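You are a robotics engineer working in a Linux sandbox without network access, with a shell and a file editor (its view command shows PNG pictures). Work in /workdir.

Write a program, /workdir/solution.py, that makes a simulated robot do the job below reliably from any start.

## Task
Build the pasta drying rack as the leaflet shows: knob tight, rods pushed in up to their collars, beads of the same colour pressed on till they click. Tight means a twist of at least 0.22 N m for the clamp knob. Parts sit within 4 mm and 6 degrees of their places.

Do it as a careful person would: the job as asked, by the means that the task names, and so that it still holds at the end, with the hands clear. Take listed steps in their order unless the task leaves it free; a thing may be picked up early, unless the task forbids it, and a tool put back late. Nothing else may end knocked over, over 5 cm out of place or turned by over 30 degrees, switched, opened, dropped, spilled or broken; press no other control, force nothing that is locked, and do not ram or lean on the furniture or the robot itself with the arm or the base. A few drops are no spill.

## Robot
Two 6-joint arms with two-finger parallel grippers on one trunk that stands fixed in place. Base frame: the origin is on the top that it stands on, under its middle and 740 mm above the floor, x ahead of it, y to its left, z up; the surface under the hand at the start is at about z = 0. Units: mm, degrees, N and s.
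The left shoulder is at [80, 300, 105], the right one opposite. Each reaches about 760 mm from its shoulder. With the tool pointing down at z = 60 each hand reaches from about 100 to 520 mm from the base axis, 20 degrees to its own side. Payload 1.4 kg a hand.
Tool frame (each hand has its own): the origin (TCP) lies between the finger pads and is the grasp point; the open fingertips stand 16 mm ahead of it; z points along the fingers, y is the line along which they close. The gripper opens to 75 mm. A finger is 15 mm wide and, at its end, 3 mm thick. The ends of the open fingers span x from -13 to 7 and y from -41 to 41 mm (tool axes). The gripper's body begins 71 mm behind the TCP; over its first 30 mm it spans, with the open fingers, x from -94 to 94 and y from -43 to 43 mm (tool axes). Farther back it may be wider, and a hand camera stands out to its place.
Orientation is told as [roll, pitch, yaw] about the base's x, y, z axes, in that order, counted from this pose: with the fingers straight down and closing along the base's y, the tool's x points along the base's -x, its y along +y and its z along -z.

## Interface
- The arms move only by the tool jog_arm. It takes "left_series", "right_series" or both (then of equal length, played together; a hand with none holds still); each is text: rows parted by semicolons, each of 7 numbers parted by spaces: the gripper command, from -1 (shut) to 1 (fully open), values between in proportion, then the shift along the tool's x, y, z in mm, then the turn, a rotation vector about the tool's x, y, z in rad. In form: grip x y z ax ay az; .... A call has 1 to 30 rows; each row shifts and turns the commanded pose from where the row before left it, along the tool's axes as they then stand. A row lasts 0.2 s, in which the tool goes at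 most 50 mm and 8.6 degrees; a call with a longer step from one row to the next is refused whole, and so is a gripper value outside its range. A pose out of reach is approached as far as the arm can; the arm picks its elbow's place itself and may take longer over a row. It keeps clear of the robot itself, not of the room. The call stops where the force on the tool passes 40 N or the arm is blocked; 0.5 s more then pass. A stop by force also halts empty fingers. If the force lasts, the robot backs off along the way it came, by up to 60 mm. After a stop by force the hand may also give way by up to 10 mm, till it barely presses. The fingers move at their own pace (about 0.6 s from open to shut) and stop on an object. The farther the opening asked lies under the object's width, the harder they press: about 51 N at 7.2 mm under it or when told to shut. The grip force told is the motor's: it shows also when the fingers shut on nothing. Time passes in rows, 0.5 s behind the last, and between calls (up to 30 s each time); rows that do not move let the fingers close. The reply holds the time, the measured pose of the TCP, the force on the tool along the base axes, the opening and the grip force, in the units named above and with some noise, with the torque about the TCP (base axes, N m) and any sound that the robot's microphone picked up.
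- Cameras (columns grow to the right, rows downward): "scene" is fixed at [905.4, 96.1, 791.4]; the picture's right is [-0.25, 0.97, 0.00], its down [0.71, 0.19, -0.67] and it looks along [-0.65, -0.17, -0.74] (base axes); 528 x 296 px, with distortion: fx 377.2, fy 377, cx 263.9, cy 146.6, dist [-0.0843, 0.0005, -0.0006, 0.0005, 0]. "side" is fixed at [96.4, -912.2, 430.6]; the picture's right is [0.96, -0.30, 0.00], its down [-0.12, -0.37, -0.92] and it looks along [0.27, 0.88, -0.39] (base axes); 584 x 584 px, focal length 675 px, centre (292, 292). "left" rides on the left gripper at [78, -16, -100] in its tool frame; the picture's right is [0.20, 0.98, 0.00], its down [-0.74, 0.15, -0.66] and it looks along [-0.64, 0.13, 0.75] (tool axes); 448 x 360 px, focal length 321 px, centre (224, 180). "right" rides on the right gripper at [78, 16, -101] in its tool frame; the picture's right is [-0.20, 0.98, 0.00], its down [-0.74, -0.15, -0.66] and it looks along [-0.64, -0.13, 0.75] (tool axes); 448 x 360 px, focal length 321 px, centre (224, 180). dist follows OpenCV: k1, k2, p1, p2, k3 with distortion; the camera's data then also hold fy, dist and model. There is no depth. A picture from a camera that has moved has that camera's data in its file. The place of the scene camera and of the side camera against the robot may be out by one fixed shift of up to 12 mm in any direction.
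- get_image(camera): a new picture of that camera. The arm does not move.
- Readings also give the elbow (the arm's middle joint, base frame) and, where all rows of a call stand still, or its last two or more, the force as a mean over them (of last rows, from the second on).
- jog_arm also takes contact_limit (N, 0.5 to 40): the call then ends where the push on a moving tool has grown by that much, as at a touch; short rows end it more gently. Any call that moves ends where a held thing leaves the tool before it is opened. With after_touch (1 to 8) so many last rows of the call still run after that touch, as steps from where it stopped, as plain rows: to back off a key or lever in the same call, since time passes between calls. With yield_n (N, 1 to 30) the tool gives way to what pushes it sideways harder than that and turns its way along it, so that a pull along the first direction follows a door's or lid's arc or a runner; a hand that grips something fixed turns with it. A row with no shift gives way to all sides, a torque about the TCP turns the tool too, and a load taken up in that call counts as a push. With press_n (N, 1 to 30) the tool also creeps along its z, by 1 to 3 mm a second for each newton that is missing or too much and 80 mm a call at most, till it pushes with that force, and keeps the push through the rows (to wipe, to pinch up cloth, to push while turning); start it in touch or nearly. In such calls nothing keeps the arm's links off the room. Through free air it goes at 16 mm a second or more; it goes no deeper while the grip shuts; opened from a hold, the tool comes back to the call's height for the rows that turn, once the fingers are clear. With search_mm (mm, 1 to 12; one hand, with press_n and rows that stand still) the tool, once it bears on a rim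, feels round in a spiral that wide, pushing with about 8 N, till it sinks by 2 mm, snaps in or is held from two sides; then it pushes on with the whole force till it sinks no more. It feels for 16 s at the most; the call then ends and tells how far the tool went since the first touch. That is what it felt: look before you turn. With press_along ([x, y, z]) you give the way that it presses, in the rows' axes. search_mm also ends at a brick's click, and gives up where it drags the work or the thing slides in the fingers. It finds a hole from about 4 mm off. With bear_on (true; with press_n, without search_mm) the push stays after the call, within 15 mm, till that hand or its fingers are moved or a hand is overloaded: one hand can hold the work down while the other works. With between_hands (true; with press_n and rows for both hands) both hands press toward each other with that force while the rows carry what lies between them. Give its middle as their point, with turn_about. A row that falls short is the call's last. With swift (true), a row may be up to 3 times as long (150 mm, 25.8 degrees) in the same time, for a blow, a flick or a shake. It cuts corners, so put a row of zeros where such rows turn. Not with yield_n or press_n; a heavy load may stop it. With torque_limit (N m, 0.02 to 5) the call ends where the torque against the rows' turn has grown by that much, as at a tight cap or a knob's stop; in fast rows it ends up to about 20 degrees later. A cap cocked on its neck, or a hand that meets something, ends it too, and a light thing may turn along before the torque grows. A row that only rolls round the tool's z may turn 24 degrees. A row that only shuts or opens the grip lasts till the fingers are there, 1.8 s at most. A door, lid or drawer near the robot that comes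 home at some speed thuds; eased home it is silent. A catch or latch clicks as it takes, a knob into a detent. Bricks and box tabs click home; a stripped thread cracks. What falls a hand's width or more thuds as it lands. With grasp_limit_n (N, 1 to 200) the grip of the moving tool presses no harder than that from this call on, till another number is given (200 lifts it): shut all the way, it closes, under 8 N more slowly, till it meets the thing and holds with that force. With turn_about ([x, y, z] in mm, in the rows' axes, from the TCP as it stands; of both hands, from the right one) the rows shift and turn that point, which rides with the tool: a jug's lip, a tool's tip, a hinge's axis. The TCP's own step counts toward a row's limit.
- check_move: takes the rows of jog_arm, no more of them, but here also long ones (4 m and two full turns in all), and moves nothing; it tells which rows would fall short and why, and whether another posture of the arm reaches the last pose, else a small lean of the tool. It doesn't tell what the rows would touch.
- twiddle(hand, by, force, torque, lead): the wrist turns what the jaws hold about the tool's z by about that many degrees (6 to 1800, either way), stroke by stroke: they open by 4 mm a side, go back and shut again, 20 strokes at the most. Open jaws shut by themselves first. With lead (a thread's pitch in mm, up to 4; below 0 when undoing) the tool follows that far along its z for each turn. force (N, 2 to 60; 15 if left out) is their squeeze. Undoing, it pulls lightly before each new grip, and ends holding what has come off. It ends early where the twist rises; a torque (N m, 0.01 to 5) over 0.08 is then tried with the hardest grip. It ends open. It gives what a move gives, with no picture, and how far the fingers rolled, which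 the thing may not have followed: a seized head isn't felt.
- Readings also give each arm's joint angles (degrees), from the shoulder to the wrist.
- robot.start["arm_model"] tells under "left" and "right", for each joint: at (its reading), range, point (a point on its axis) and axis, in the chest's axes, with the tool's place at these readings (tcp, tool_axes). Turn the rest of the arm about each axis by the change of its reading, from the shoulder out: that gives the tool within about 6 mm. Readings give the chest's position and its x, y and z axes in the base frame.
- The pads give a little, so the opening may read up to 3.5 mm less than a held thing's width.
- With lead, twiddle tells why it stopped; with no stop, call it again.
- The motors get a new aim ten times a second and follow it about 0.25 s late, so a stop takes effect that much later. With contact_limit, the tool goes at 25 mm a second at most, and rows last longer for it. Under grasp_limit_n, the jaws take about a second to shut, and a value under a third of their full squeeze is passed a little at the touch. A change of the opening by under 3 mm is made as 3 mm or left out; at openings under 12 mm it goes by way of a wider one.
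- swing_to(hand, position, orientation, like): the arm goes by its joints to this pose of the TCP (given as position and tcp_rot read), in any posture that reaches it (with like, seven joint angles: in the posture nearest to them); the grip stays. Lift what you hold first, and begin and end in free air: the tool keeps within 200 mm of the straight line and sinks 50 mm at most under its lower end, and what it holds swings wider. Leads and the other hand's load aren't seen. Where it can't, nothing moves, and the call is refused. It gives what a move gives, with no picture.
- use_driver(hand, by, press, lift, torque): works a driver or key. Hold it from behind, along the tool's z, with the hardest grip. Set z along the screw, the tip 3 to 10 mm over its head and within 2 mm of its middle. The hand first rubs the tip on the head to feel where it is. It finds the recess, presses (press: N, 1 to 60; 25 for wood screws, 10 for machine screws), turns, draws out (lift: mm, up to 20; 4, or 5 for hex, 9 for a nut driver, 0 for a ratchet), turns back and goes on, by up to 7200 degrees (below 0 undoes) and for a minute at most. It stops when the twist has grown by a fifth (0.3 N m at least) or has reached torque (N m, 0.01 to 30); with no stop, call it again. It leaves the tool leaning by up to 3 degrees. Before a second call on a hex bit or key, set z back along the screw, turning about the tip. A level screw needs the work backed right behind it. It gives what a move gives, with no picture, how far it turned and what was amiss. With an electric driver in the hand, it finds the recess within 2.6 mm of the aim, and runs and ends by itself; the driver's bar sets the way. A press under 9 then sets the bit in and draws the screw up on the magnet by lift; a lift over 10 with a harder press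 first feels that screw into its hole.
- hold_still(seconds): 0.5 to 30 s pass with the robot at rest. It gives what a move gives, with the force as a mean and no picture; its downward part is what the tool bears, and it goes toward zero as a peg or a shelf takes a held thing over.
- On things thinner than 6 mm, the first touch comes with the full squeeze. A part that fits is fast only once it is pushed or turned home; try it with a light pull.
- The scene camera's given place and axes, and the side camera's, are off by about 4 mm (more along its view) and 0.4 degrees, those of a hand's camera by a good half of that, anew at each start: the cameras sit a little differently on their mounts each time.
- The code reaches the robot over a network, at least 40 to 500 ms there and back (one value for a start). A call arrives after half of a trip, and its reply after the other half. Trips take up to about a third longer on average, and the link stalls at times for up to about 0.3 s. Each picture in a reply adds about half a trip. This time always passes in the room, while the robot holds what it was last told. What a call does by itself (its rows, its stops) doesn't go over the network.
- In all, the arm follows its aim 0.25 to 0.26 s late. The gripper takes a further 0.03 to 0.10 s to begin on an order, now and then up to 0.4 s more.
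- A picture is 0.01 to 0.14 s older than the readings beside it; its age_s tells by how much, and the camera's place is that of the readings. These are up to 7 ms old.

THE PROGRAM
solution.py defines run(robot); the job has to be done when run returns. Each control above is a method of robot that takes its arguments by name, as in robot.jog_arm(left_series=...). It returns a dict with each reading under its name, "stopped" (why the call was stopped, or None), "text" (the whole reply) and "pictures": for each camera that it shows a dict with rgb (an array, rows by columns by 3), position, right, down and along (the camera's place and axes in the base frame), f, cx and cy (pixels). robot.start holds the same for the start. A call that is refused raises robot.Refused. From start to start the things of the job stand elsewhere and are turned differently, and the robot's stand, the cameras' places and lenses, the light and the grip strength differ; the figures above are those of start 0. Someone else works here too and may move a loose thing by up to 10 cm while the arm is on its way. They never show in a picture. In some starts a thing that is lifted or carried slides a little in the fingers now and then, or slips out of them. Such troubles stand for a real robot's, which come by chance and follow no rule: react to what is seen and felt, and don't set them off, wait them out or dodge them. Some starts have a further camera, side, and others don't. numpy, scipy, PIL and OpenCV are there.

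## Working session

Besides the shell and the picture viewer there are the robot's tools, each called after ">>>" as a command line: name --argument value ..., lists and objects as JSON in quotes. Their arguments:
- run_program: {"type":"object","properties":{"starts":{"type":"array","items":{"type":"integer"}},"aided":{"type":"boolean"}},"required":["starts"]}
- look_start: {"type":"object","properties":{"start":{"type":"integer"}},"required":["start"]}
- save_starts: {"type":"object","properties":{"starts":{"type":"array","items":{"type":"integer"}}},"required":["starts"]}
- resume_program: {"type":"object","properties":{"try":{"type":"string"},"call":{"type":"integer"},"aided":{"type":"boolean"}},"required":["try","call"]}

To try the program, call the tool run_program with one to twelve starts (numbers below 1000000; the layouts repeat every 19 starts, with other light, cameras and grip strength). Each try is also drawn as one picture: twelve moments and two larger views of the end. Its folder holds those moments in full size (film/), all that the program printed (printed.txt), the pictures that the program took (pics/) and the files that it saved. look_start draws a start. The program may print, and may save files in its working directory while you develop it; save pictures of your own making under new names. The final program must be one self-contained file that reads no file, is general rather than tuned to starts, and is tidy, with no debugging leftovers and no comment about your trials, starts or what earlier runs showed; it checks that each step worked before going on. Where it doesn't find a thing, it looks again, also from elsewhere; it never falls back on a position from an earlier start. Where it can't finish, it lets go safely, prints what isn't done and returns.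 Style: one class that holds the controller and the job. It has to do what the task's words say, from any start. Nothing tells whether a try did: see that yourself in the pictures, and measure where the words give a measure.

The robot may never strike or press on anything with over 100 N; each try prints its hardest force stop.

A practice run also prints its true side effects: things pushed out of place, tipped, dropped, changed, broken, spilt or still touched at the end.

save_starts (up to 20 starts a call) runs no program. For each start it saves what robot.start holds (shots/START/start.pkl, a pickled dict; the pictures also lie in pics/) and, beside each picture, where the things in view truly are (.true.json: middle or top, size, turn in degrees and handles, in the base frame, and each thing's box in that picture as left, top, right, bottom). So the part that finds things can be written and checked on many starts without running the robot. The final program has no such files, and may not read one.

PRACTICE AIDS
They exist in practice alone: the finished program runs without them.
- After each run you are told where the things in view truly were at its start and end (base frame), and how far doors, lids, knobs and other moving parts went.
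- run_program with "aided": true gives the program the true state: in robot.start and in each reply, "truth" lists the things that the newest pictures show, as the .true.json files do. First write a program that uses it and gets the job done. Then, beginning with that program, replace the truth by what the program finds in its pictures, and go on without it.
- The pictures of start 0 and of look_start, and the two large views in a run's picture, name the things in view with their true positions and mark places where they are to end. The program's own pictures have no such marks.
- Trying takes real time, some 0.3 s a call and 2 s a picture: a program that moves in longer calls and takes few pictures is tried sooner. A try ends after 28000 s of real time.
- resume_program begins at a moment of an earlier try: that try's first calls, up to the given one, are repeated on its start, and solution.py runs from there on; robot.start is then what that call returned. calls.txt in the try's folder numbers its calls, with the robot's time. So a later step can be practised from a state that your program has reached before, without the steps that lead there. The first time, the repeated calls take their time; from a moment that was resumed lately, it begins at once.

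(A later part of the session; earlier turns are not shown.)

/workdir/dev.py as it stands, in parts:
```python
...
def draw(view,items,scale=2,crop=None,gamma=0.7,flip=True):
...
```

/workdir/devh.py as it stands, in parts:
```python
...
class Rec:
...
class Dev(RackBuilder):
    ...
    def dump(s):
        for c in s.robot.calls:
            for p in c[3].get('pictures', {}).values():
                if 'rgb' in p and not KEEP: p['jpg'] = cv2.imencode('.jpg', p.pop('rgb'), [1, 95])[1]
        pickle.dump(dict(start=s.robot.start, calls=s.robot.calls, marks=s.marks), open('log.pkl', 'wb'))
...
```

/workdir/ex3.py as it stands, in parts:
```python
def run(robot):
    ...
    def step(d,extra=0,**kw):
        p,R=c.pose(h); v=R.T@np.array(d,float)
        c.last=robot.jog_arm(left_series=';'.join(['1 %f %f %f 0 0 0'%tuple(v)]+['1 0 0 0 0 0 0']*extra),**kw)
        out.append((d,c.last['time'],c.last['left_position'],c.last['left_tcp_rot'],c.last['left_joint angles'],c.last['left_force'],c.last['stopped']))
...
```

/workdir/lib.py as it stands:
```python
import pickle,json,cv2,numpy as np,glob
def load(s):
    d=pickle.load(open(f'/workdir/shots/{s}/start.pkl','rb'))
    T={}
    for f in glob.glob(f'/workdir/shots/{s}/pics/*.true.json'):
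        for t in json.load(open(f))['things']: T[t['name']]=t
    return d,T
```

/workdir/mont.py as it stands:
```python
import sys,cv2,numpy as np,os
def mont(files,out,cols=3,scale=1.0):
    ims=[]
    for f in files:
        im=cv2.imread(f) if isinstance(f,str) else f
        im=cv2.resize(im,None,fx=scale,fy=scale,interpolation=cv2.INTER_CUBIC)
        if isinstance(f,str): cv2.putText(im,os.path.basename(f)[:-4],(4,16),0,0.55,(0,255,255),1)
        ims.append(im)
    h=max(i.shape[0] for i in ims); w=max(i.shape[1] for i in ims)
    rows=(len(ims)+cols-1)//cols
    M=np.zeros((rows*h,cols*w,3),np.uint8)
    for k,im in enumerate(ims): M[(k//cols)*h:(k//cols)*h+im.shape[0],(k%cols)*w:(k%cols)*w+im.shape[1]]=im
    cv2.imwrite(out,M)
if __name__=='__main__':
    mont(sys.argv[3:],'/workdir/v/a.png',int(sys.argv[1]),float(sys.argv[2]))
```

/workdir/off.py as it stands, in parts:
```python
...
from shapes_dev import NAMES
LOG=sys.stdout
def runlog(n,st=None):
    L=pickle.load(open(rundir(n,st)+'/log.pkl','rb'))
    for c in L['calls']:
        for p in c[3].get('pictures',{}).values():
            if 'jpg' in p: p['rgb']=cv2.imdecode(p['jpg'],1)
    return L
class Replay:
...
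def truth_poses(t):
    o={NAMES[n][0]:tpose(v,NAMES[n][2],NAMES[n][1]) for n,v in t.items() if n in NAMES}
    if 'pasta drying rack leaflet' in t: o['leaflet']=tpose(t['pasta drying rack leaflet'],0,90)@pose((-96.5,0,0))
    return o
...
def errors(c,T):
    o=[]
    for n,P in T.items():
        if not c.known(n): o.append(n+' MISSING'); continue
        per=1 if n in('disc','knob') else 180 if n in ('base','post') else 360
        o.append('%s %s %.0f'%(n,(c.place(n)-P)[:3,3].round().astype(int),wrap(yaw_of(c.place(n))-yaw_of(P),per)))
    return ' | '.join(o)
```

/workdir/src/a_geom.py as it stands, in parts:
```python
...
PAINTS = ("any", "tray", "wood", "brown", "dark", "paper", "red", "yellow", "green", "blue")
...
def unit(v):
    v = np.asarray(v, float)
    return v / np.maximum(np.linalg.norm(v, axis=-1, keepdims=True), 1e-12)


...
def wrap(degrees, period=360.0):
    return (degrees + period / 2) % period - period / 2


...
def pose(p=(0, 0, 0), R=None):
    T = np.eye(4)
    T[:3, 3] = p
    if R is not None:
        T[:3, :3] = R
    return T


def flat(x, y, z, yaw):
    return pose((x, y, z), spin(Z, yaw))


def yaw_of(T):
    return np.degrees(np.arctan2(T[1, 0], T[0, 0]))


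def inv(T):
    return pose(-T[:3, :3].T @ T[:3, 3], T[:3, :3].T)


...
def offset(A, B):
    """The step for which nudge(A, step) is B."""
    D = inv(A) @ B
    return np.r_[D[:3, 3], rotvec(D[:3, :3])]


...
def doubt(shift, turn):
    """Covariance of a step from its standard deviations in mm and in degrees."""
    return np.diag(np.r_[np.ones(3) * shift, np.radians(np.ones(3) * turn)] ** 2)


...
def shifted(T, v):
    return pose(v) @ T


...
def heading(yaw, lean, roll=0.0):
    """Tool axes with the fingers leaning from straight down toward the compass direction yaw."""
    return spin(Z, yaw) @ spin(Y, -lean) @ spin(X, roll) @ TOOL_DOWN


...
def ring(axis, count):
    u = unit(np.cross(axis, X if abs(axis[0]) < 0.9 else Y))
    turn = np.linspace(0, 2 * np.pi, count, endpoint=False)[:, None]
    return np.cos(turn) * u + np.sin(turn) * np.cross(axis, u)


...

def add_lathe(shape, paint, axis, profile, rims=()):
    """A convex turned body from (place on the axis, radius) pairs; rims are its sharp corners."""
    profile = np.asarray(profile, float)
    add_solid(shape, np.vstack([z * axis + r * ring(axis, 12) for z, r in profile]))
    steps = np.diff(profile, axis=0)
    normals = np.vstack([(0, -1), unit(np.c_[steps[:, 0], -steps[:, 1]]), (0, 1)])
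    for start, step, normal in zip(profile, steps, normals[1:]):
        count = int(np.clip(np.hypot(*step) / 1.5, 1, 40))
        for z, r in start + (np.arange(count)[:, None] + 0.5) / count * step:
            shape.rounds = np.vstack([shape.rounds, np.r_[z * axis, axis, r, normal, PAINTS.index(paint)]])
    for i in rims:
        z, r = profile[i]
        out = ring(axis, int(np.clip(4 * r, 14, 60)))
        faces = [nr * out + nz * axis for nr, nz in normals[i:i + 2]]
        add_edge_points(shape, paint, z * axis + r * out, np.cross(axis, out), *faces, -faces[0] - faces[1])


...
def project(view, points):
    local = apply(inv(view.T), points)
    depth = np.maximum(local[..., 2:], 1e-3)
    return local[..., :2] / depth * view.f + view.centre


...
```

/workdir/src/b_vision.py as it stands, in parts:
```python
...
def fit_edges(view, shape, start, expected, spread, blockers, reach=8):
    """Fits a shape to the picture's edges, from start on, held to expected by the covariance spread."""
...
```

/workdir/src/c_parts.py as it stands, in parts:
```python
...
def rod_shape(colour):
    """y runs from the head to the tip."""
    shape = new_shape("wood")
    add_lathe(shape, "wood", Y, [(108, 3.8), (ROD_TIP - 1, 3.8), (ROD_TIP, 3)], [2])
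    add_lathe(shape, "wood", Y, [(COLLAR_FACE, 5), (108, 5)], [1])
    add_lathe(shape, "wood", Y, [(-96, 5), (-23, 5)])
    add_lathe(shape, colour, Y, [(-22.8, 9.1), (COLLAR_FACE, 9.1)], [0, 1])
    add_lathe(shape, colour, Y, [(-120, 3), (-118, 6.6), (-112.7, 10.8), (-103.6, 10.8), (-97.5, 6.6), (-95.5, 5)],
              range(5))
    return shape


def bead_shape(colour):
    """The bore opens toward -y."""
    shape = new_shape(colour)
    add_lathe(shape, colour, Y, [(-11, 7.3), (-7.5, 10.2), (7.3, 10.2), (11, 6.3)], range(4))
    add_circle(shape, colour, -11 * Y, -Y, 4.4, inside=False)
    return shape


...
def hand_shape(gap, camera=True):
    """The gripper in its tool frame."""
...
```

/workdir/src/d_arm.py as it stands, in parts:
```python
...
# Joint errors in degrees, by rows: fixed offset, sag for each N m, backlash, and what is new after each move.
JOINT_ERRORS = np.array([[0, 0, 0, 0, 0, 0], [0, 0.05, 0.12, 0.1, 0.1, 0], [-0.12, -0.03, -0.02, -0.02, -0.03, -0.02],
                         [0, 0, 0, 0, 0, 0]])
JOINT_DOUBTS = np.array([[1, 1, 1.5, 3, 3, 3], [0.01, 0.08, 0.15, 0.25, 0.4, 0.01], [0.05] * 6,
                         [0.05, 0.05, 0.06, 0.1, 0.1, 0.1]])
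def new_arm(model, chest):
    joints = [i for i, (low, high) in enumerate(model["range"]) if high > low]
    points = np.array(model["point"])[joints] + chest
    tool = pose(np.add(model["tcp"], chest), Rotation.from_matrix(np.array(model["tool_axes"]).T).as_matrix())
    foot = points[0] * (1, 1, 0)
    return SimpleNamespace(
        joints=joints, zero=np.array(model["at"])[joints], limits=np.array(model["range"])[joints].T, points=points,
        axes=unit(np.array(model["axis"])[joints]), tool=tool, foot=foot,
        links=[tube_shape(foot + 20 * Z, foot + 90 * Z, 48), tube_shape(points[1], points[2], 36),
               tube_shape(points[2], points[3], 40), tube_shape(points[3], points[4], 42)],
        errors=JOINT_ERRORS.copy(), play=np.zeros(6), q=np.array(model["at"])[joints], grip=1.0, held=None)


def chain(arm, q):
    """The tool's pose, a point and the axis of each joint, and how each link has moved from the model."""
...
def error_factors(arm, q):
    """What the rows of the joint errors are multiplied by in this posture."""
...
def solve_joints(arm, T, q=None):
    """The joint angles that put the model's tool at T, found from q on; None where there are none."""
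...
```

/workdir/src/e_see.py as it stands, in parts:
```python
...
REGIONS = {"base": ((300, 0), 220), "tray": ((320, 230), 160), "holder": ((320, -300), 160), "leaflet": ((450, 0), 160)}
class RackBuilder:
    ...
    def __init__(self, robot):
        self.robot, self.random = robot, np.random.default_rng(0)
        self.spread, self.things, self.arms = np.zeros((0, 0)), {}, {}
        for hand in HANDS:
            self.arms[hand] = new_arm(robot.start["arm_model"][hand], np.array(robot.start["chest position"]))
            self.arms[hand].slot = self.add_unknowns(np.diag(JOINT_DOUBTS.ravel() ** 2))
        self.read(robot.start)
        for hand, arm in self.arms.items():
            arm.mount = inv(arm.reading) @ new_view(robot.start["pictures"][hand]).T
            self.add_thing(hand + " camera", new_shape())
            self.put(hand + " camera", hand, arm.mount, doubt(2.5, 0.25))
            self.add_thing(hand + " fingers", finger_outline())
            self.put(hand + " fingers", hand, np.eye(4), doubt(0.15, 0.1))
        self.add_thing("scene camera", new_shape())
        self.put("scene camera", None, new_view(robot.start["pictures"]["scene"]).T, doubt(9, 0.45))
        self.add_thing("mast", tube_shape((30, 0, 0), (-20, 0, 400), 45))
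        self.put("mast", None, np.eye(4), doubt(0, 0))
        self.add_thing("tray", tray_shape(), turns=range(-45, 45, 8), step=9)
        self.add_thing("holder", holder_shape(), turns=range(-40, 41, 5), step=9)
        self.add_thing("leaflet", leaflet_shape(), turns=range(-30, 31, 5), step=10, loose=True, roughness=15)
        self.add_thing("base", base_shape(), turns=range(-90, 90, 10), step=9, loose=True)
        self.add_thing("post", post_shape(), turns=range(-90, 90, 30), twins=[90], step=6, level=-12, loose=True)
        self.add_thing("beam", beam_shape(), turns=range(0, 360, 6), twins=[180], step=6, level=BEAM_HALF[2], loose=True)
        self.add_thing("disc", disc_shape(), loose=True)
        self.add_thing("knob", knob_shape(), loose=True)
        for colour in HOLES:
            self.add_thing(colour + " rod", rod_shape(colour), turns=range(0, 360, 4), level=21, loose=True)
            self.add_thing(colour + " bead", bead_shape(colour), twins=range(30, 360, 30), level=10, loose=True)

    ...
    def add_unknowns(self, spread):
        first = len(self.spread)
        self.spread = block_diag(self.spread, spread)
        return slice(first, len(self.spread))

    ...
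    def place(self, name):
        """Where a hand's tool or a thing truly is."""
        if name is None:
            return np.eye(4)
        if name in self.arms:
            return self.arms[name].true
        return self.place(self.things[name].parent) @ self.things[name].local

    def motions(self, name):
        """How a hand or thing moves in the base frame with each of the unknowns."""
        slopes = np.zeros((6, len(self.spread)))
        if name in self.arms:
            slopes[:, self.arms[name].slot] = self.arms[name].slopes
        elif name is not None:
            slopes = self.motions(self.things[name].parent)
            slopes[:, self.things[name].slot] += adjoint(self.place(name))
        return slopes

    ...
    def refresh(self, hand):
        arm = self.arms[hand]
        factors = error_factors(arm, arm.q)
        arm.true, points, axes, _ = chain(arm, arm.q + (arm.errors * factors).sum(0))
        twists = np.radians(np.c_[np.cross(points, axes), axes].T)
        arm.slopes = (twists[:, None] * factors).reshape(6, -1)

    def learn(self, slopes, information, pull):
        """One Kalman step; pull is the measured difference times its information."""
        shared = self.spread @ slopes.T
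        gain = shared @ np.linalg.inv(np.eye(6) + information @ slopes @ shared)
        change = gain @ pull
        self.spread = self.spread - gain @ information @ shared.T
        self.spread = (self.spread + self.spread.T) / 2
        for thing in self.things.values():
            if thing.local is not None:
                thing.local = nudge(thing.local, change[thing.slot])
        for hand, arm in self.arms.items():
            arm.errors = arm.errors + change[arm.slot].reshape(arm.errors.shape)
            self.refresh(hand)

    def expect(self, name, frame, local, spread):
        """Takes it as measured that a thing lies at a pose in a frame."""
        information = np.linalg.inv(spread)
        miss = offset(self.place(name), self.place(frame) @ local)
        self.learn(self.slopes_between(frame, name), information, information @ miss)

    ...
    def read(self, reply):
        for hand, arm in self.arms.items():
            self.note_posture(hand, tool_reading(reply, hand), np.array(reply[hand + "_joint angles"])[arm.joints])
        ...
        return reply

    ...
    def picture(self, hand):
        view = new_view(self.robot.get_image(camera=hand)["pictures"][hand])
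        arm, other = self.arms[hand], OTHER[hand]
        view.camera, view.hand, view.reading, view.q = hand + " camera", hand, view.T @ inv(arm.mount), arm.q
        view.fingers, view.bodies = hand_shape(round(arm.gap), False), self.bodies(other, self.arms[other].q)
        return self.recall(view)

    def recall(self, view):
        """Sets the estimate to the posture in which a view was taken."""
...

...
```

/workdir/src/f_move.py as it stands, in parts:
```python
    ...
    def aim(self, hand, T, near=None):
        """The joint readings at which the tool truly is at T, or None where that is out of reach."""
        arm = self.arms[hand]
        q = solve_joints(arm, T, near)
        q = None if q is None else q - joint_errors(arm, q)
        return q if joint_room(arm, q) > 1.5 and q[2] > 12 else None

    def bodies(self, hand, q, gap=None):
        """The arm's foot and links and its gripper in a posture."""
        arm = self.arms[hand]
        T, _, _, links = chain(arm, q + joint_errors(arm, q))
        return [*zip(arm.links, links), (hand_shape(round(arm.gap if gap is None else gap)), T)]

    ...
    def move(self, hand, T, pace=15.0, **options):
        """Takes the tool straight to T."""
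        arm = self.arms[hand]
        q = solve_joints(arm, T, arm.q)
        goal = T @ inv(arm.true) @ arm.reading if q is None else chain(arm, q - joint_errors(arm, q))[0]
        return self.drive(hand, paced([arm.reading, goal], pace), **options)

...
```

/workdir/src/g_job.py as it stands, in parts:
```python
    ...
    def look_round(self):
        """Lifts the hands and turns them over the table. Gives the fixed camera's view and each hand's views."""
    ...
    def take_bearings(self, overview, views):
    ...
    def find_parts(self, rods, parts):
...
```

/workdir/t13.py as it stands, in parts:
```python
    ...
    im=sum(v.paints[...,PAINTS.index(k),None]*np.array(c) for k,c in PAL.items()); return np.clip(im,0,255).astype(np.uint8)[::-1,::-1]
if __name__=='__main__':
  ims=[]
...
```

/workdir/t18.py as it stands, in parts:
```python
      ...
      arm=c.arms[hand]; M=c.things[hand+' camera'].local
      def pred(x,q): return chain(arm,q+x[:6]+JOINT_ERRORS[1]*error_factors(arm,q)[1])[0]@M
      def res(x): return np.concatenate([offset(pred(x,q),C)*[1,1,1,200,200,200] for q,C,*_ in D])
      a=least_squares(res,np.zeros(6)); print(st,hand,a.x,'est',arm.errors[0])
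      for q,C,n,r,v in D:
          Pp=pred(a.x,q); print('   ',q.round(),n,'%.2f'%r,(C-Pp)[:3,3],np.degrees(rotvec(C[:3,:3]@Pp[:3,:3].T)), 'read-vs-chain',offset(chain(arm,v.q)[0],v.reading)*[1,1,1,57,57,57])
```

```bash
cd /workdir; python3 - <<'E'
s=open('t18.py').read()
s=s.replace("      def pred(x,q): return chain(arm,q+x[:6]+JOINT_ERRORS[1]*error_factors(arm,q)[1])[0]@M","      D=[d for d in D if d[2]>100]\n      def pred(x,q): return pose(x[6:9])@chain(arm,q+x[:6]+JOINT_ERRORS[1]*error_factors(arm,q)[1])[0]@M")
s=s.replace("for q,C,*_ in D])","for q,C,*_ in D]+[x[:6]/3,x[6:]/20])").replace("np.zeros(6)); print","np.zeros(9)); print").replace(", 'read-vs-chain',offset(chain(arm,v.q)[0],v.reading)*[1,1,1,57,57,57])",")")
open('t18.py','w').write(s)
from lib import load
import pickle
for s_ in (4,9): print(s_,{k:(v['centre'],v['yaw']) for k,v in load(s_)[1].items() if 'holder' in k or 'base' in k})
for st in (23,28,0):
    L=pickle.load(open(f'runs/009_start{st}/log.pkl','rb')); s=L['start']; print(st,s['chest position'],s['chest axes'],s['arm_model']['left']['point'][0],s['arm_model']['right']['point'][0])
E
python3 t18.py 9 23 0 28
```

```text
4 {'pasta rack base': ([232.0, -33.0, 15.0], -86.0), 'rod holder': ([288.0, -300.0, 15.0], -91.0), 'pasta rack parts holder': ([295.0, 195.0, 9.0], -90.0)}
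9 {'pasta rack base': ([246.0, -32.0, 15.0], 97.0), 'rod holder': ([343.0, -322.0, 15.0], -86.0), 'pasta rack parts holder': ([331.0, 198.0, 9.0], -92.0)}
23 [-0.0, 0.0, 105.1] [[1.0, 0.0, 0.0], [0.0, 1.0, 0.0], [0.0, 0.0, 1.0]] [60.0, 300.0, -40.9] [60.0, -300.0, -40.9]
28 [-0.1, -0.0, 105.0] [[1.0, 0.0, 0.0], [0.0, 1.0, 0.0], [0.0, 0.0, 1.0]] [60.0, 300.0, -40.9] [60.0, -300.0, -40.9]
0 [0.1, 0.1, 105.0] [[1.0, 0.0, 0.0], [0.0, 1.0, 0.0], [0.0, 0.0, 1.0]] [60.0, 300.0, -40.9] [60.0, -300.0, -40.9]
23 left [ 0.98  0.57 -0.15  3.46  0.57 -0.12 16.25  3.98  0.24] est [-2.74 -0.4   0.36  4.1   0.58 -0.33]
    [ 58. -15.  97.  86.  90.   1.] 698 0.63 [-0.56  0.87 -1.13] [ 0.3  -0.36  0.18]
    [ 30. -15.  99.  86.  90.  -1.] 526 0.54 [-2.37 -0.34  0.06] [-0.08 -0.29 -0.08]
    [  0. -15.  98.  86.  90.  -0.] 357 0.53 [2.32 1.21 3.06] [-0.76  0.66 -0.67]
    [ 33. -26. 119.  78.  90.   6.] 423 0.61 [-0.35 -0.85 -0.45] [ 0.05 -0.1   0.11]
    [ 26. -30. 124.  67.  83. -25.] 558 0.76 [-0.89 -1.38 -1.51] [-0.04 -0.56 -0.01]
    [ 42. -14. 115.  67. 102.  59.] 306 0.49 [ 1.9   0.5  -0.02] [0.22 0.11 0.11]
23 right [ -0.12   0.27  -2.15  -4.55  -0.51   1.15 -24.68   1.63  -4.59] est [ 3.54 -0.62 -1.02 -4.86 -0.95  1.46]
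    [ 58. -16.  98.  86.  89.  -0.] 1055 1.55 [ 0.76  0.26 -1.48] [-0.82  0.14 -0.14]
    [ 30. -15.  98.  86.  90.   1.] 619 0.53 [-0.47  2.14  0.37] [-0.36 -0.07 -0.09]
    [ -0. -15.  98.  86.  90.  -0.] 739 0.80 [-0.98 -1.56 -0.04] [ 0.37 -0.65  0.26]
    [  4. -22. 116.  86.  90.   3.] 1254 0.93 [ 0.15 -0.45  1.  ] [ 0.26 -0.15 -0.31]
    [-27. -25. 121.  84.  77. -75.] 1315 0.84 [1.6  0.85 0.7 ] [ 0.18 -0.09  0.08]
    [ 27. -22. 120.  81. 104.  62.] 1311 0.82 [-1.13 -1.24 -0.55] [ 0.02 -0.2  -0.24]
0 left [ 0.48  0.06 -0.8   2.92  2.11 -0.94  9.86 -2.8  -2.61] est [ 0.94 -0.56  0.26  2.79  2.18 -0.27]
    [ 58. -15.  98.  86.  89.   0.] 810 0.68 [-0.85  0.1   0.89] [0.67 0.   0.18]
    [ 30. -15.  98.  86.  90.  -1.] 702 0.63 [-0.36 -0.75 -0.56] [ 0.19 -0.03 -0.19]
    [  0. -15.  98.  86.  90.   0.] 350 0.34 [ 0.33 -0.12 -1.36] [-0.51 -0.23 -0.18]
    [ 21.  -6. 104.  73.  88.   4.] 525 0.56 [0.23 0.39 0.15] [ 0.04 -0.14  0.12]
    [ 16.  -8. 110.  62.  80. -32.] 606 0.51 [ 0.13 -0.44  0.31] [-0.01 -0.12 -0.18]
    [29.  3. 99. 64. 99. 49.] 285 0.41 [0.56 0.81 0.57] [-0.01 -0.01  0.09]
0 right [-0.73 -0.23 -0.28  2.26 -1.83  0.48  8.35 -0.98 -1.19] est [-0.44 -0.35  0.07  2.39 -1.93  0.38]
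    [ 58. -15.  98.  86.  90.   1.] 1044 0.74 [-0.44  0.34 -0.43] [-0.84 -0.39 -0.04]
    [ 30. -15.  98.  86.  90.  -0.] 1147 0.69 [ 0.09  0.17 -0.3 ] [-0.42 -0.15  0.27]
    [ -0. -15.  98.  86.  90.  -0.] 1435 0.85 [-0.19 -0.16 -0.47] [ 0.14 -0.24  0.04]
    [-27.  -5. 107.  71.  77. -77.] 1394 0.88 [ 0.34  0.84 -0.62] [ 0.37 -0.29 -0.25]
    [  8. -12. 113.  65. 101.  40.] 1315 0.91 [ 0.23 -1.2   1.82] [ 0.35 -0.13 -0.06]
28 left [  0.73   0.04  -0.85  -2.09   2.14   0.75 -10.47  -1.21   1.68] est [ 1.79 -0.2  -1.05 -1.33  1.93  0.87]
    [ 58. -15.  98.  86.  89.  -0.] 1084 0.81 [-0.16  0.39 -2.07] [ 0.32 -0.18 -0.03]
    [ 30. -15.  99.  85.  90.   0.] 392 0.73 [-1.79 -1.46 -1.11] [ 0.04 -0.32 -0.1 ]
    [  1. -15.  98.  86.  90.   1.] 525 0.81 [1.37 0.19 3.74] [-0.27  0.37 -0.36]
    [ 24. -15. 112.  81.  88.   2.] 699 1.10 [-0.26  0.82 -0.22] [-0.21 -0.06  0.16]
    [ 18. -19. 119.  70.  80. -30.] 848 0.92 [-0.5  -0.74 -0.2 ] [-0.06 -0.29 -0.  ]
    [ 34.  -3. 106.  71.  99.  54.] 412 0.69 [ 1.32  0.8  -0.13] [0.1  0.1  0.12]
28 right [ 0.08  0.4  -1.35  0.13  1.71  0.2  -4.76  2.34 -2.43] est [ 0.04 -0.37 -0.16  0.26  2.09  0.87]
    [ 58. -15.  98.  86.  90.   0.] 910 0.62 [-0.66  0.15 -1.06] [-0.93 -1.08 -0.18]
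    [ 31. -15.  98.  86.  90.   0.] 945 0.61 [-0.59  0.48 -0.3 ] [-0.69 -0.55  0.18]
    [  1. -15.  98.  86.  90.   0.] 1390 0.94 [ 0.01 -0.69  0.77] [ 0.24 -0.18  0.16]
    [-33. -11. 108.  78.  87.   2.] 814 0.91 [ 1.39 -1.17  0.6 ] [ 0.89 -0.09  0.45]
    [-28. -10. 110.  76.  73. -77.] 1306 0.93 [-1.25  2.46 -1.95] [ 0.23 -0.45 -0.25]
    [ 12. -17. 116.  71.  98.  45.] 1347 0.95 [ 1.08 -1.23  1.92] [ 0.23 -0.12 -0.1 ]
```

```bash
cd /workdir; cat > t19.py <<'E'
from off import *
L=runlog(9,0); import off; off.LOG=open('/dev/null','w'); c=Dev(Rec(Replay(L)))
F=[('left',[ 0.98,0.57,-0.15,3.46,0.57,-0.12,16.25,3.98,0.24]),('right',[-0.12,0.27,-2.15,-4.55,-0.51,1.15,-24.68,1.63,-4.59]),('left',[0.48,0.06,-0.8,2.92,2.11,-0.94,9.86,-2.8,-2.61]),('right',[-0.73,-0.23,-0.28,2.26,-1.83,0.48,8.35,-0.98,-1.19]),('left',[0.73,0.04,-0.85,-2.09,2.14,0.75,-10.47,-1.21,1.68]),('right',[0.08,0.4,-1.35,0.13,1.71,0.2,-4.76,2.34,-2.43])]
for p in [(390,300,120),(300,300,60),(350,150,60),(300,0,60)]:
  print(p)
  for h,x in F:
    arm=c.arms[h]; x=np.array(x); T=pose(np.array(p)*[1,1 if h=='left' else -1,1],heading(0,0)); q=solve_joints(arm,T)
    print('   ',h,(pose(x[6:])@chain(arm,q+x[:6]+JOINT_ERRORS[1]*error_factors(arm,q)[1])[0]-T)[:3,3])
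E
python3 t19.py
```

```text
(390, 300, 120)
    left [ 0.09  0.36 -3.35]
    right [ 0.72  3.24 -5.26]
    left [-1.52  1.38 -1.84]
    right [-2.45  0.64 -1.38]
    left [-0.72  0.09 -1.42]
    right [-2.29 -2.01 -4.11]
(300, 300, 60)
    left [-1.36  1.93 -1.13]
    right [ 2.33  3.43 -3.72]
    left [-1.56  2.13 -0.53]
    right [-2.9   1.79 -0.44]
    left [-0.65  1.24 -0.09]
    right [-1.92 -2.13 -2.32]
(350, 150, 60)
    left [-1.63  8.15 -3.58]
    right [-0.93 13.99 -4.62]
    left [ 0.5   5.97 -2.57]
    right [-2.26 -3.96 -0.85]
    left [-1.14 -3.85 -1.81]
    right [-0.71 -0.63 -4.52]
(300, 0, 60)
    left [ 0.41 14.14 -5.87]
    right [-7.51 21.56 -4.55]
    left [ 3.71  8.85 -4.49]
    right [ 0.5  -8.1  -1.55]
    left [-3.39 -7.47 -2.87]
    right [-0.16  0.89 -6.09]
```

```bash
cd /workdir; python3 - <<'E'
p='src/e_see.py'; s=open(p).read()
s=s.replace('''            self.arms[hand].slot = self.add_unknowns(np.diag(JOINT_DOUBTS.ravel() ** 2))
''','''            self.arms[hand].slot = self.add_unknowns(np.diag(JOINT_DOUBTS.ravel() ** 2))
            self.arms[hand].shift_slot = self.add_unknowns(np.eye(3) * 40 ** 2)
''')
s=s.replace('''            arm.mount = inv(arm.reading)''','''            self.expect(hand, None, arm.reading, doubt(3, 50))
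            arm.mount = inv(arm.reading)''')
s=s.replace('''            slopes[:, self.arms[name].slot] = self.arms[name].slopes
''','''            slopes[:, self.arms[name].slot] = self.arms[name].slopes
            slopes[:3, self.arms[name].shift_slot] = np.eye(3)
''')
s=s.replace('''        arm.true, points, axes, _ = chain(arm, arm.q + (arm.errors * factors).sum(0))
        twists = np.radians(np.c_[np.cross(points, axes), axes].T)
''','''        T, points, axes, _ = chain(arm, arm.q + (arm.errors * factors).sum(0))
        twists = np.radians(np.c_[np.cross(points + arm.shift, axes), axes].T)
        arm.true = shifted(T, arm.shift)
''')
s=s.replace('''reshape(arm.errors.shape)
''','''reshape(arm.errors.shape)
            arm.shift = arm.shift + change[arm.shift_slot]
''')
open(p,'w').write(s)
p='src/d_arm.py'; s=open(p).read()
s=s.replace("errors=JOINT_ERRORS.copy(), play","errors=JOINT_ERRORS.copy(), shift=np.zeros(3), play").replace('''play=np.zeros(6), q=np.array(model["at"])[joints], grip=1.0, held=None)''','''play=np.zeros(6), q=np.array(model["at"])[joints],
        grip=1.0, held=None)''')
s=s.replace("[[1, 1, 1.5, 3, 3, 3]","[[0.8, 0.6, 1.3, 3, 3, 2.5]").replace("JOINT_ERRORS = np.array([[0, 0, 0, 0, 0, 0]","JOINT_ERRORS = np.array([[0, 0, 0, 0, 0, 0]")
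open(p,'w').write(s)
p='src/f_move.py'; s=open(p).read()
s=s.replace("        q = solve_joints(arm, T, near)\n","        q = solve_joints(arm, shifted(T, -arm.shift), near)\n")
s=s.replace("        q = solve_joints(arm, T, arm.q)\n","        q = solve_joints(arm, shifted(T, -arm.shift), arm.q)\n")
s=s.replace('''        return [*zip(arm.links, links), (hand_shape(round(arm.gap if gap is None else gap)), T)]''','''        gripper = hand_shape(round(arm.gap if gap is None else gap))
        return [(shape, shifted(place, arm.shift)) for shape, place in (*zip(arm.links, links), (gripper, T))]''')
open(p,'w').write(s)
E
cat > t15.py <<'E'
from off import *
import off
def replay_survey(run,st,log=False):
    L=runlog(run,st); off.LOG=sys.stdout if log else open('/dev/null','w'); off.CKS=False; Dev.marks={}
    c=Dev(Rec(Replay(L))); ov,views=c.look_round(); c.take_bearings(ov,views)
    V={'left':[],'right':[]}
    for k in L['calls'][c.robot.n:]:
        if k[1]=='jog_arm':
            h='left' if 'left_series' in k[2] else 'right'; c.read(c.robot.jog_arm())
        elif k[1]=='get_image': V[k[2]['camera']].append(c.picture(k[2]['camera']))
    c.views=views; c.rods,c.parts=V['right'],V['left']; c.L=L
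    return c
if __name__=='__main__':
  for st in map(int,sys.argv[2:]):
    c=replay_survey(sys.argv[1],st); T=truth_poses(load(st%19)[1]); print(st,errors(c,{k:T[k] for k in REGIONS}))
    c.find_parts(c.rods,c.parts)
    print('   ',errors(c,T))
    for h,a in c.arms.items(): print('  ',h,a.errors[0],a.shift,a.errors[1],offset(a.mount,c.things[h+' camera'].local)*[1,1,1,57,57,57])
    pickle.dump({k:v for k,v in c.__dict__.items() if k!='robot'},open('/tmp/c%d.pkl'%st,'wb'))
E
sed -i 's/^LOG=sys.stdout/LOG=sys.stdout; CKS=False/' off.py; python3 t15.py 9 23 28 0
```

```text
23 base [ 1 -1  0] 0 | tray [2 0 0] 0 | holder [4 2 0] 1 | leaflet [ 3 -1  0] -0
    base [-1  0  0] 0 | post [-1  1  0] -0 | beam [0 0 0] 0 | disc [-1  0  0] 0 | red rod [0 0 0] 0 | yellow rod [0 0 0] -0 | green rod [0 0 0] -0 | blue rod [ 1 -1  0] -0 | knob [0 0 0] 0 | red bead [1 0 0] -179 | yellow bead [1 0 0] -3 | green bead [0 0 0] -172 | blue bead [1 0 0] -0 | holder [1 0 0] 0 | tray [0 1 0] 0 | leaflet [2 0 0] 0
   left [ 0.71 -0.34 -0.16  4.61  0.37 -0.41] [21.08  1.2  -1.98] [ 0.    0.07  0.11 -0.01  0.06 -0.  ] [ 0.48  1.74 -5.44 -0.36 -0.01 -0.12]
   right [ 0.14 -0.25 -0.07 -6.2  -0.98  1.37] [-20.35  -1.88   6.09] [ 0.    0.06  0.2   0.38  0.12 -0.  ] [ 2.63  0.97  4.51 -0.19 -0.36  0.32]
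28 base [-1 -1  0] -0 | tray [-1  0  0] -0 | holder [ 0 -1  0] 1 | leaflet [1 0 0] -0
    base [-1 -1  0] -0 | post [-1  2  0] 0 | beam [-1  0  0] 0 | disc [-2 -1  0] -0 | red rod [0 0 0] 1 | yellow rod [-1  0  0] 1 | green rod [-1  0  0] 1 | blue rod [0 0 0] 1 | knob MISSING | red bead [-1  0  0] -177 | yellow bead [-1  0  0] -178 | green bead [-1  0  0] -172 | blue bead [-1  0  0] -176 | holder [0 0 0] 1 | tray [-1  0  0] -0 | leaflet [2 0 0] -0
   left [ 0.72 -0.17  0.09 -2.47  1.86  0.95] [-9.51 -0.19  5.  ] [0.   0.07 0.08 0.03 0.01 0.  ] [-0.46 -1.5   2.95 -0.1  -0.01  0.04]
   right [ 0.85 -0.32  0.22 -0.21  2.11  0.69] [1.8  0.38 2.07] [ 0.    0.04  0.1   0.07  0.18 -0.  ] [-0.71 -2.49  0.82 -0.02  0.22  0.19]
0 base [0 1 0] -0 | tray [0 1 0] 0 | holder [5 2 0] 0 | leaflet [2 2 0] 0
    base [-1  1  0] 0 | post [-2  3  0] -1 | beam [-1  1  0] 0 | disc [-2  0  0] -0 | red rod [1 1 0] 1 | yellow rod [1 2 0] 1 | green rod [0 2 0] 1 | blue rod [2 0 0] 1 | knob [-1  0  0] -0 | red bead [-1  1  0] -1 | yellow bead [-1  1  0] 7 | green bead [-1  0  0] 1 | blue bead [-1  0  0] -174 | holder [2 2 0] 1 | tray [-2  2  0] 0 | leaflet [3 2 0] 0
   left [ 1.02 -0.38 -0.04  2.88  2.09 -0.26] [12.7  -0.25 -0.62] [ 0.    0.05  0.1   0.11  0.07 -0.  ] [-0.33  0.22 -4.49 -0.07 -0.05 -0.22]
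   right [-0.26 -0.35 -0.04  2.49 -1.94  0.44] [13.44 -2.95 -0.19] [ 0.    0.02  0.12  0.17  0.08 -0.  ] [-0.97  0.6  -3.65 -0.1   0.12  0.36]
```

```bash
cd /workdir; cat > t20.py <<'E'
from off import *
import off
off.LOG=open('/dev/null','w')
ims=[]
for st in (23,0):
    c=Dev.__new__(Dev); c.__dict__.update(pickle.load(open('/tmp/c%d.pkl'%st,'rb')))
    for v in c.parts:
        c.recall(v)
        for n in ('red bead','yellow bead','green bead','blue bead','knob','disc'):
            T=c.place(n); 
            if 'bead' in n: T=flat(*T[:3,3],yaw_of(c.place('tray')))
            px=project(v,T[:3,3]+(0,0,12 if n=='knob' else 0)); f=fit_edges(v,c.things[n].shape,T,T,doubt(2,1),[],4)
            ims.append(draw(v,[] if st==23 or not f else [(c.things[n].shape,f.T,(255,0,0))],3.4,(*px,66,66),.8))
mont(ims,'v/a.png',6)
E
python3 t20.py
```

```text
(no output)
```

View /workdir/v/a.png

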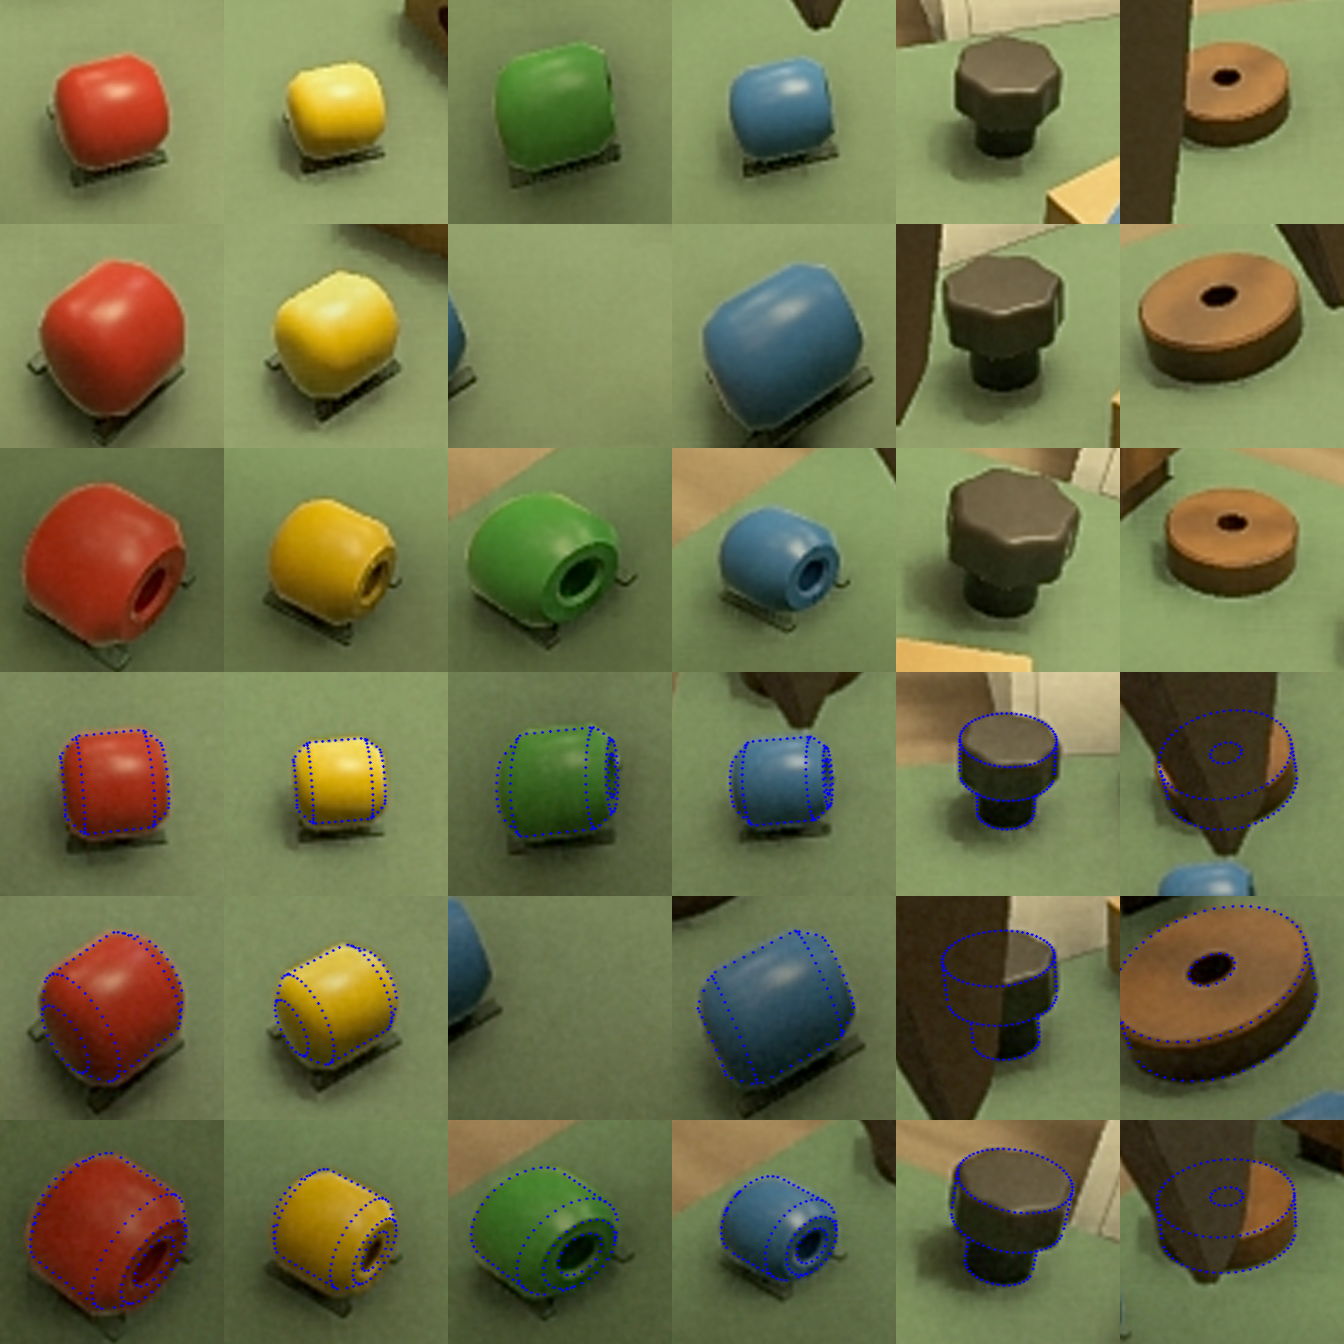

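```bash
cd /workdir; python3 - <<'E'
p='src/a_geom.py'; s=open(p).read()
s=s.replace('''    for i in rims:
        z, r = profile[i]
        out = ring(axis, int(np.clip(4 * r, 14, 60)))
''','''    for i in soft:
        for normal in unit(np.linspace(*normals[i:i + 2], 6)[1:-1]):
            shape.rounds = np.vstack([shape.rounds, np.r_[profile[i, 0] * axis, axis, profile[i, 1], normal,
                                                          PAINTS.index(paint)]])
    for i in rims:
        z, r = profile[i]
        out = ring(axis, int(np.clip(4 * r, 14, 60)))
''').replace("profile, rims=()):","profile, rims=(), soft=()):").replace("rims are its sharp corners.","rims and soft count its corners of both kinds.")
s=s.replace('''"""A convex turned body from (place on the axis, radius) pairs; rims and soft count its corners of both kinds."""''','''"""A convex turned body from (place on the axis, radius) pairs; rims lists its sharp corners, soft its round ones."""''')
open(p,'w').write(s)
p='src/c_parts.py'; s=open(p).read()
s=s.replace("(11, 6.3)], range(4))","(11, 6.3)], [0], [1, 2, 3])").replace("              range(5))","              soft=range(5))")
open(p,'w').write(s)
p='src/d_arm.py'; s=open(p).read()
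s=s.replace("JOINT_ERRORS = np.array([[0, 0, 0, 0, 0, 0], [0, 0.05, 0.12, 0.1, 0.1, 0], [-0.12, -0.03, -0.02, -0.02, -0.03, -0.02],\n                         [0, 0, 0, 0, 0, 0]])","JOINT_ERRORS = np.array([[0, -0.2, 0, 0, 0, 0], [0, 0.05, 0.12, 0.1, 0.1, 0],\n                         [-0.12, -0.03, -0.02, -0.02, -0.03, -0.02], [0, 0, 0, 0, 0, 0]])")
open(p,'w').write(s)
E
python3 t15.py 9 23 28 0 | grep -v -e left -e right | cut -c1-600
```

```text
23 base [ 1 -1  0] 0 | tray [1 1 0] 0 | holder [4 1 0] 1 | leaflet [ 3 -4  0] 0
    base [0 0 0] 0 | post [-1  2  0] -0 | beam [1 0 0] 0 | disc [0 0 0] -0 | red rod [1 0 0] 0 | yellow rod [0 0 0] 0 | green rod [1 0 0] -0 | blue rod [ 1 -1  0] 0 | knob [0 0 0] -0 | red bead [1 0 0] -1 | yellow bead [1 0 0] -1 | green bead [0 0 0] 179 | blue bead [1 0 0] -2 | holder [2 0 0] 0 | tray [0 1 0] 0 | leaflet [ 3 -3  0] 1
28 base [0 0 0] -0 | tray [0 1 0] -0 | holder [0 0 0] 1 | leaflet [3 1 0] -0
    base [-1 -1  0] -0 | post [-1  2  0] 0 | beam [-1  0  0] 0 | disc [-2 -1  0] 0 | red rod [0 0 0] 1 | yellow rod [-1  0  0] 1 | green rod [-1  0  0] 1 | blue rod [0 0 0] 1 | knob MISSING | red bead [-1  0  0] 1 | yellow bead [-1  0  0] 9 | green bead [-2  0  0] 177 | blue bead [0 0 0] 180 | holder [0 0 0] 1 | tray [-1  0  0] -0 | leaflet [2 1 0] -0
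0 base [0 1 0] -0 | tray [0 1 0] 0 | holder [5 2 0] 0 | leaflet [2 2 0] 0
    base [-1  1  0] -0 | post [-2  3  0] -1 | beam [-1  0  0] 0 | disc [-1  0  0] -0 | red rod [1 1 0] 1 | yellow rod [0 2 0] 1 | green rod [0 2 0] 1 | blue rod [1 1 0] 1 | knob [-1  0  0] -0 | red bead [-1  0  0] -1 | yellow bead [-1  0  0] 8 | green bead [-1  0  0] -175 | blue bead [-1  0  0] 179 | holder [2 2 0] 1 | tray [-1  1  0] 0 | leaflet [3 2 0] 0
```

```bash
cd /workdir; cat > t21.py <<'E'
from off import *
for s in range(19):
    T=truth_poses(load(s)[1]); f=lambda n: '%s(%d,%d,%d)'%(n[:2],*T[n][:2,3],wrap(yaw_of(T[n]),180 if n=='base' else 360)) if n in T else n+'?'
    print(s,*[f(n) for n in ('base','leaflet','tray','holder','beam','disc','knob')])
E
python3 t21.py
```

```text
0 ba(394,-35,-89) le(518,-40,0) tr(395,195,0) ho(379,-344,5) be(395,115,0) di(420,280,-90) kn(484,178,113)
1 ba(310,-75,-15) le(518,-90,0) tr(379,163,0) ho(378,-341,1) be(379,83,0) di(404,247,-90) kn(469,172,-70)
2 ba(220,-96,-1) le(464,-96,0) tr(324,161,-1) ho(321,-365,8) be(322,81,-1) di(351,245,-91) kn(346,151,-2)
3 ba(222,3,-1) le(368,10,0) tr(245,245,0) ho(252,-234,0) be(245,165,0) di(270,330,-90) kn(259,269,-164)
4 ba(232,-33,4) le(418,-40,0) tr(295,195,0) ho(288,-300,-1) be(206,123,20) di(363,233,171) kn(357,168,104)
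5 ba(312,-37,7) le(468,-40,0) tr(332,192,0) ho(340,-284,2) be(332,112,0) di(358,276,-90) kn(349,204,-55)
6 ba(387,-1,-3) le(520,0,-1) tr(379,240,4) ho(393,-306,-3) be(385,160,4) di(491,264,158) kn(396,239,-30)
7 ba(365,19,-6) le(518,10,0) tr(382,244,1) ho(398,-308,-1) be(384,164,1) di(405,329,-89) kn(449,236,77)
8 ba(304,-96,2) le(518,-90,0) tr(374,139,-2) ho(380,-357,9) be(338,83,-177) di(402,223,-92) kn(487,166,122)
9 ba(246,-32,6) le(468,-40,0) tr(331,198,-2) ho(343,-322,4) be(316,139,173) di(360,282,-92) kn(542,236,85)
10 ba(278,11,9) le(468,10,0) tr(332,245,3) ho(323,-257,11) be(337,165,3) di(352,331,-87) kn(382,228,-102)
11 ba(370,-91,5) le(518,-90,0) tr(371,147,0) ho(393,-389,-3) be(371,67,0) di(397,232,-90) kn(389,142,39)
12 ba(348,-32,4) le(518,-40,0) tr(395,195,0) ho(383,-283,4) be(395,115,0) di(417,291,14) kn(468,179,144)
13 ba(305,-79,0) le(468,-90,0) tr(340,162,2) ho(332,-397,-9) be(266,73,-9) di(417,85,97) kn(423,159,-71)
14 ba(371,-100,-6) le(518,-90,0) tr(372,151,-6) ho(375,-393,11) be(335,48,3) di(501,173,12) kn(411,177,-4)
15 ba(273,-34,13) le(518,-40,0) tr(395,195,0) ho(379,-313,5) be(395,115,0) di(431,216,147) kn(504,207,156)
16 ba(222,-88,4) le(418,-90,0) tr(276,146,-5) ho(288,-343,-2) be(210,74,23) di(308,229,-95) kn(353,122,-25)
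17 ba(284,12,3) le(418,10,0) tr(295,245,0) ho(297,-260,0) be(295,165,0) di(320,330,-90) kn(336,255,18)
18 ba(284,-92,-14) le(518,-90,0) tr(379,150,3) ho(379,-380,0) be(384,70,3) di(400,236,-87) kn(456,182,-176)
```

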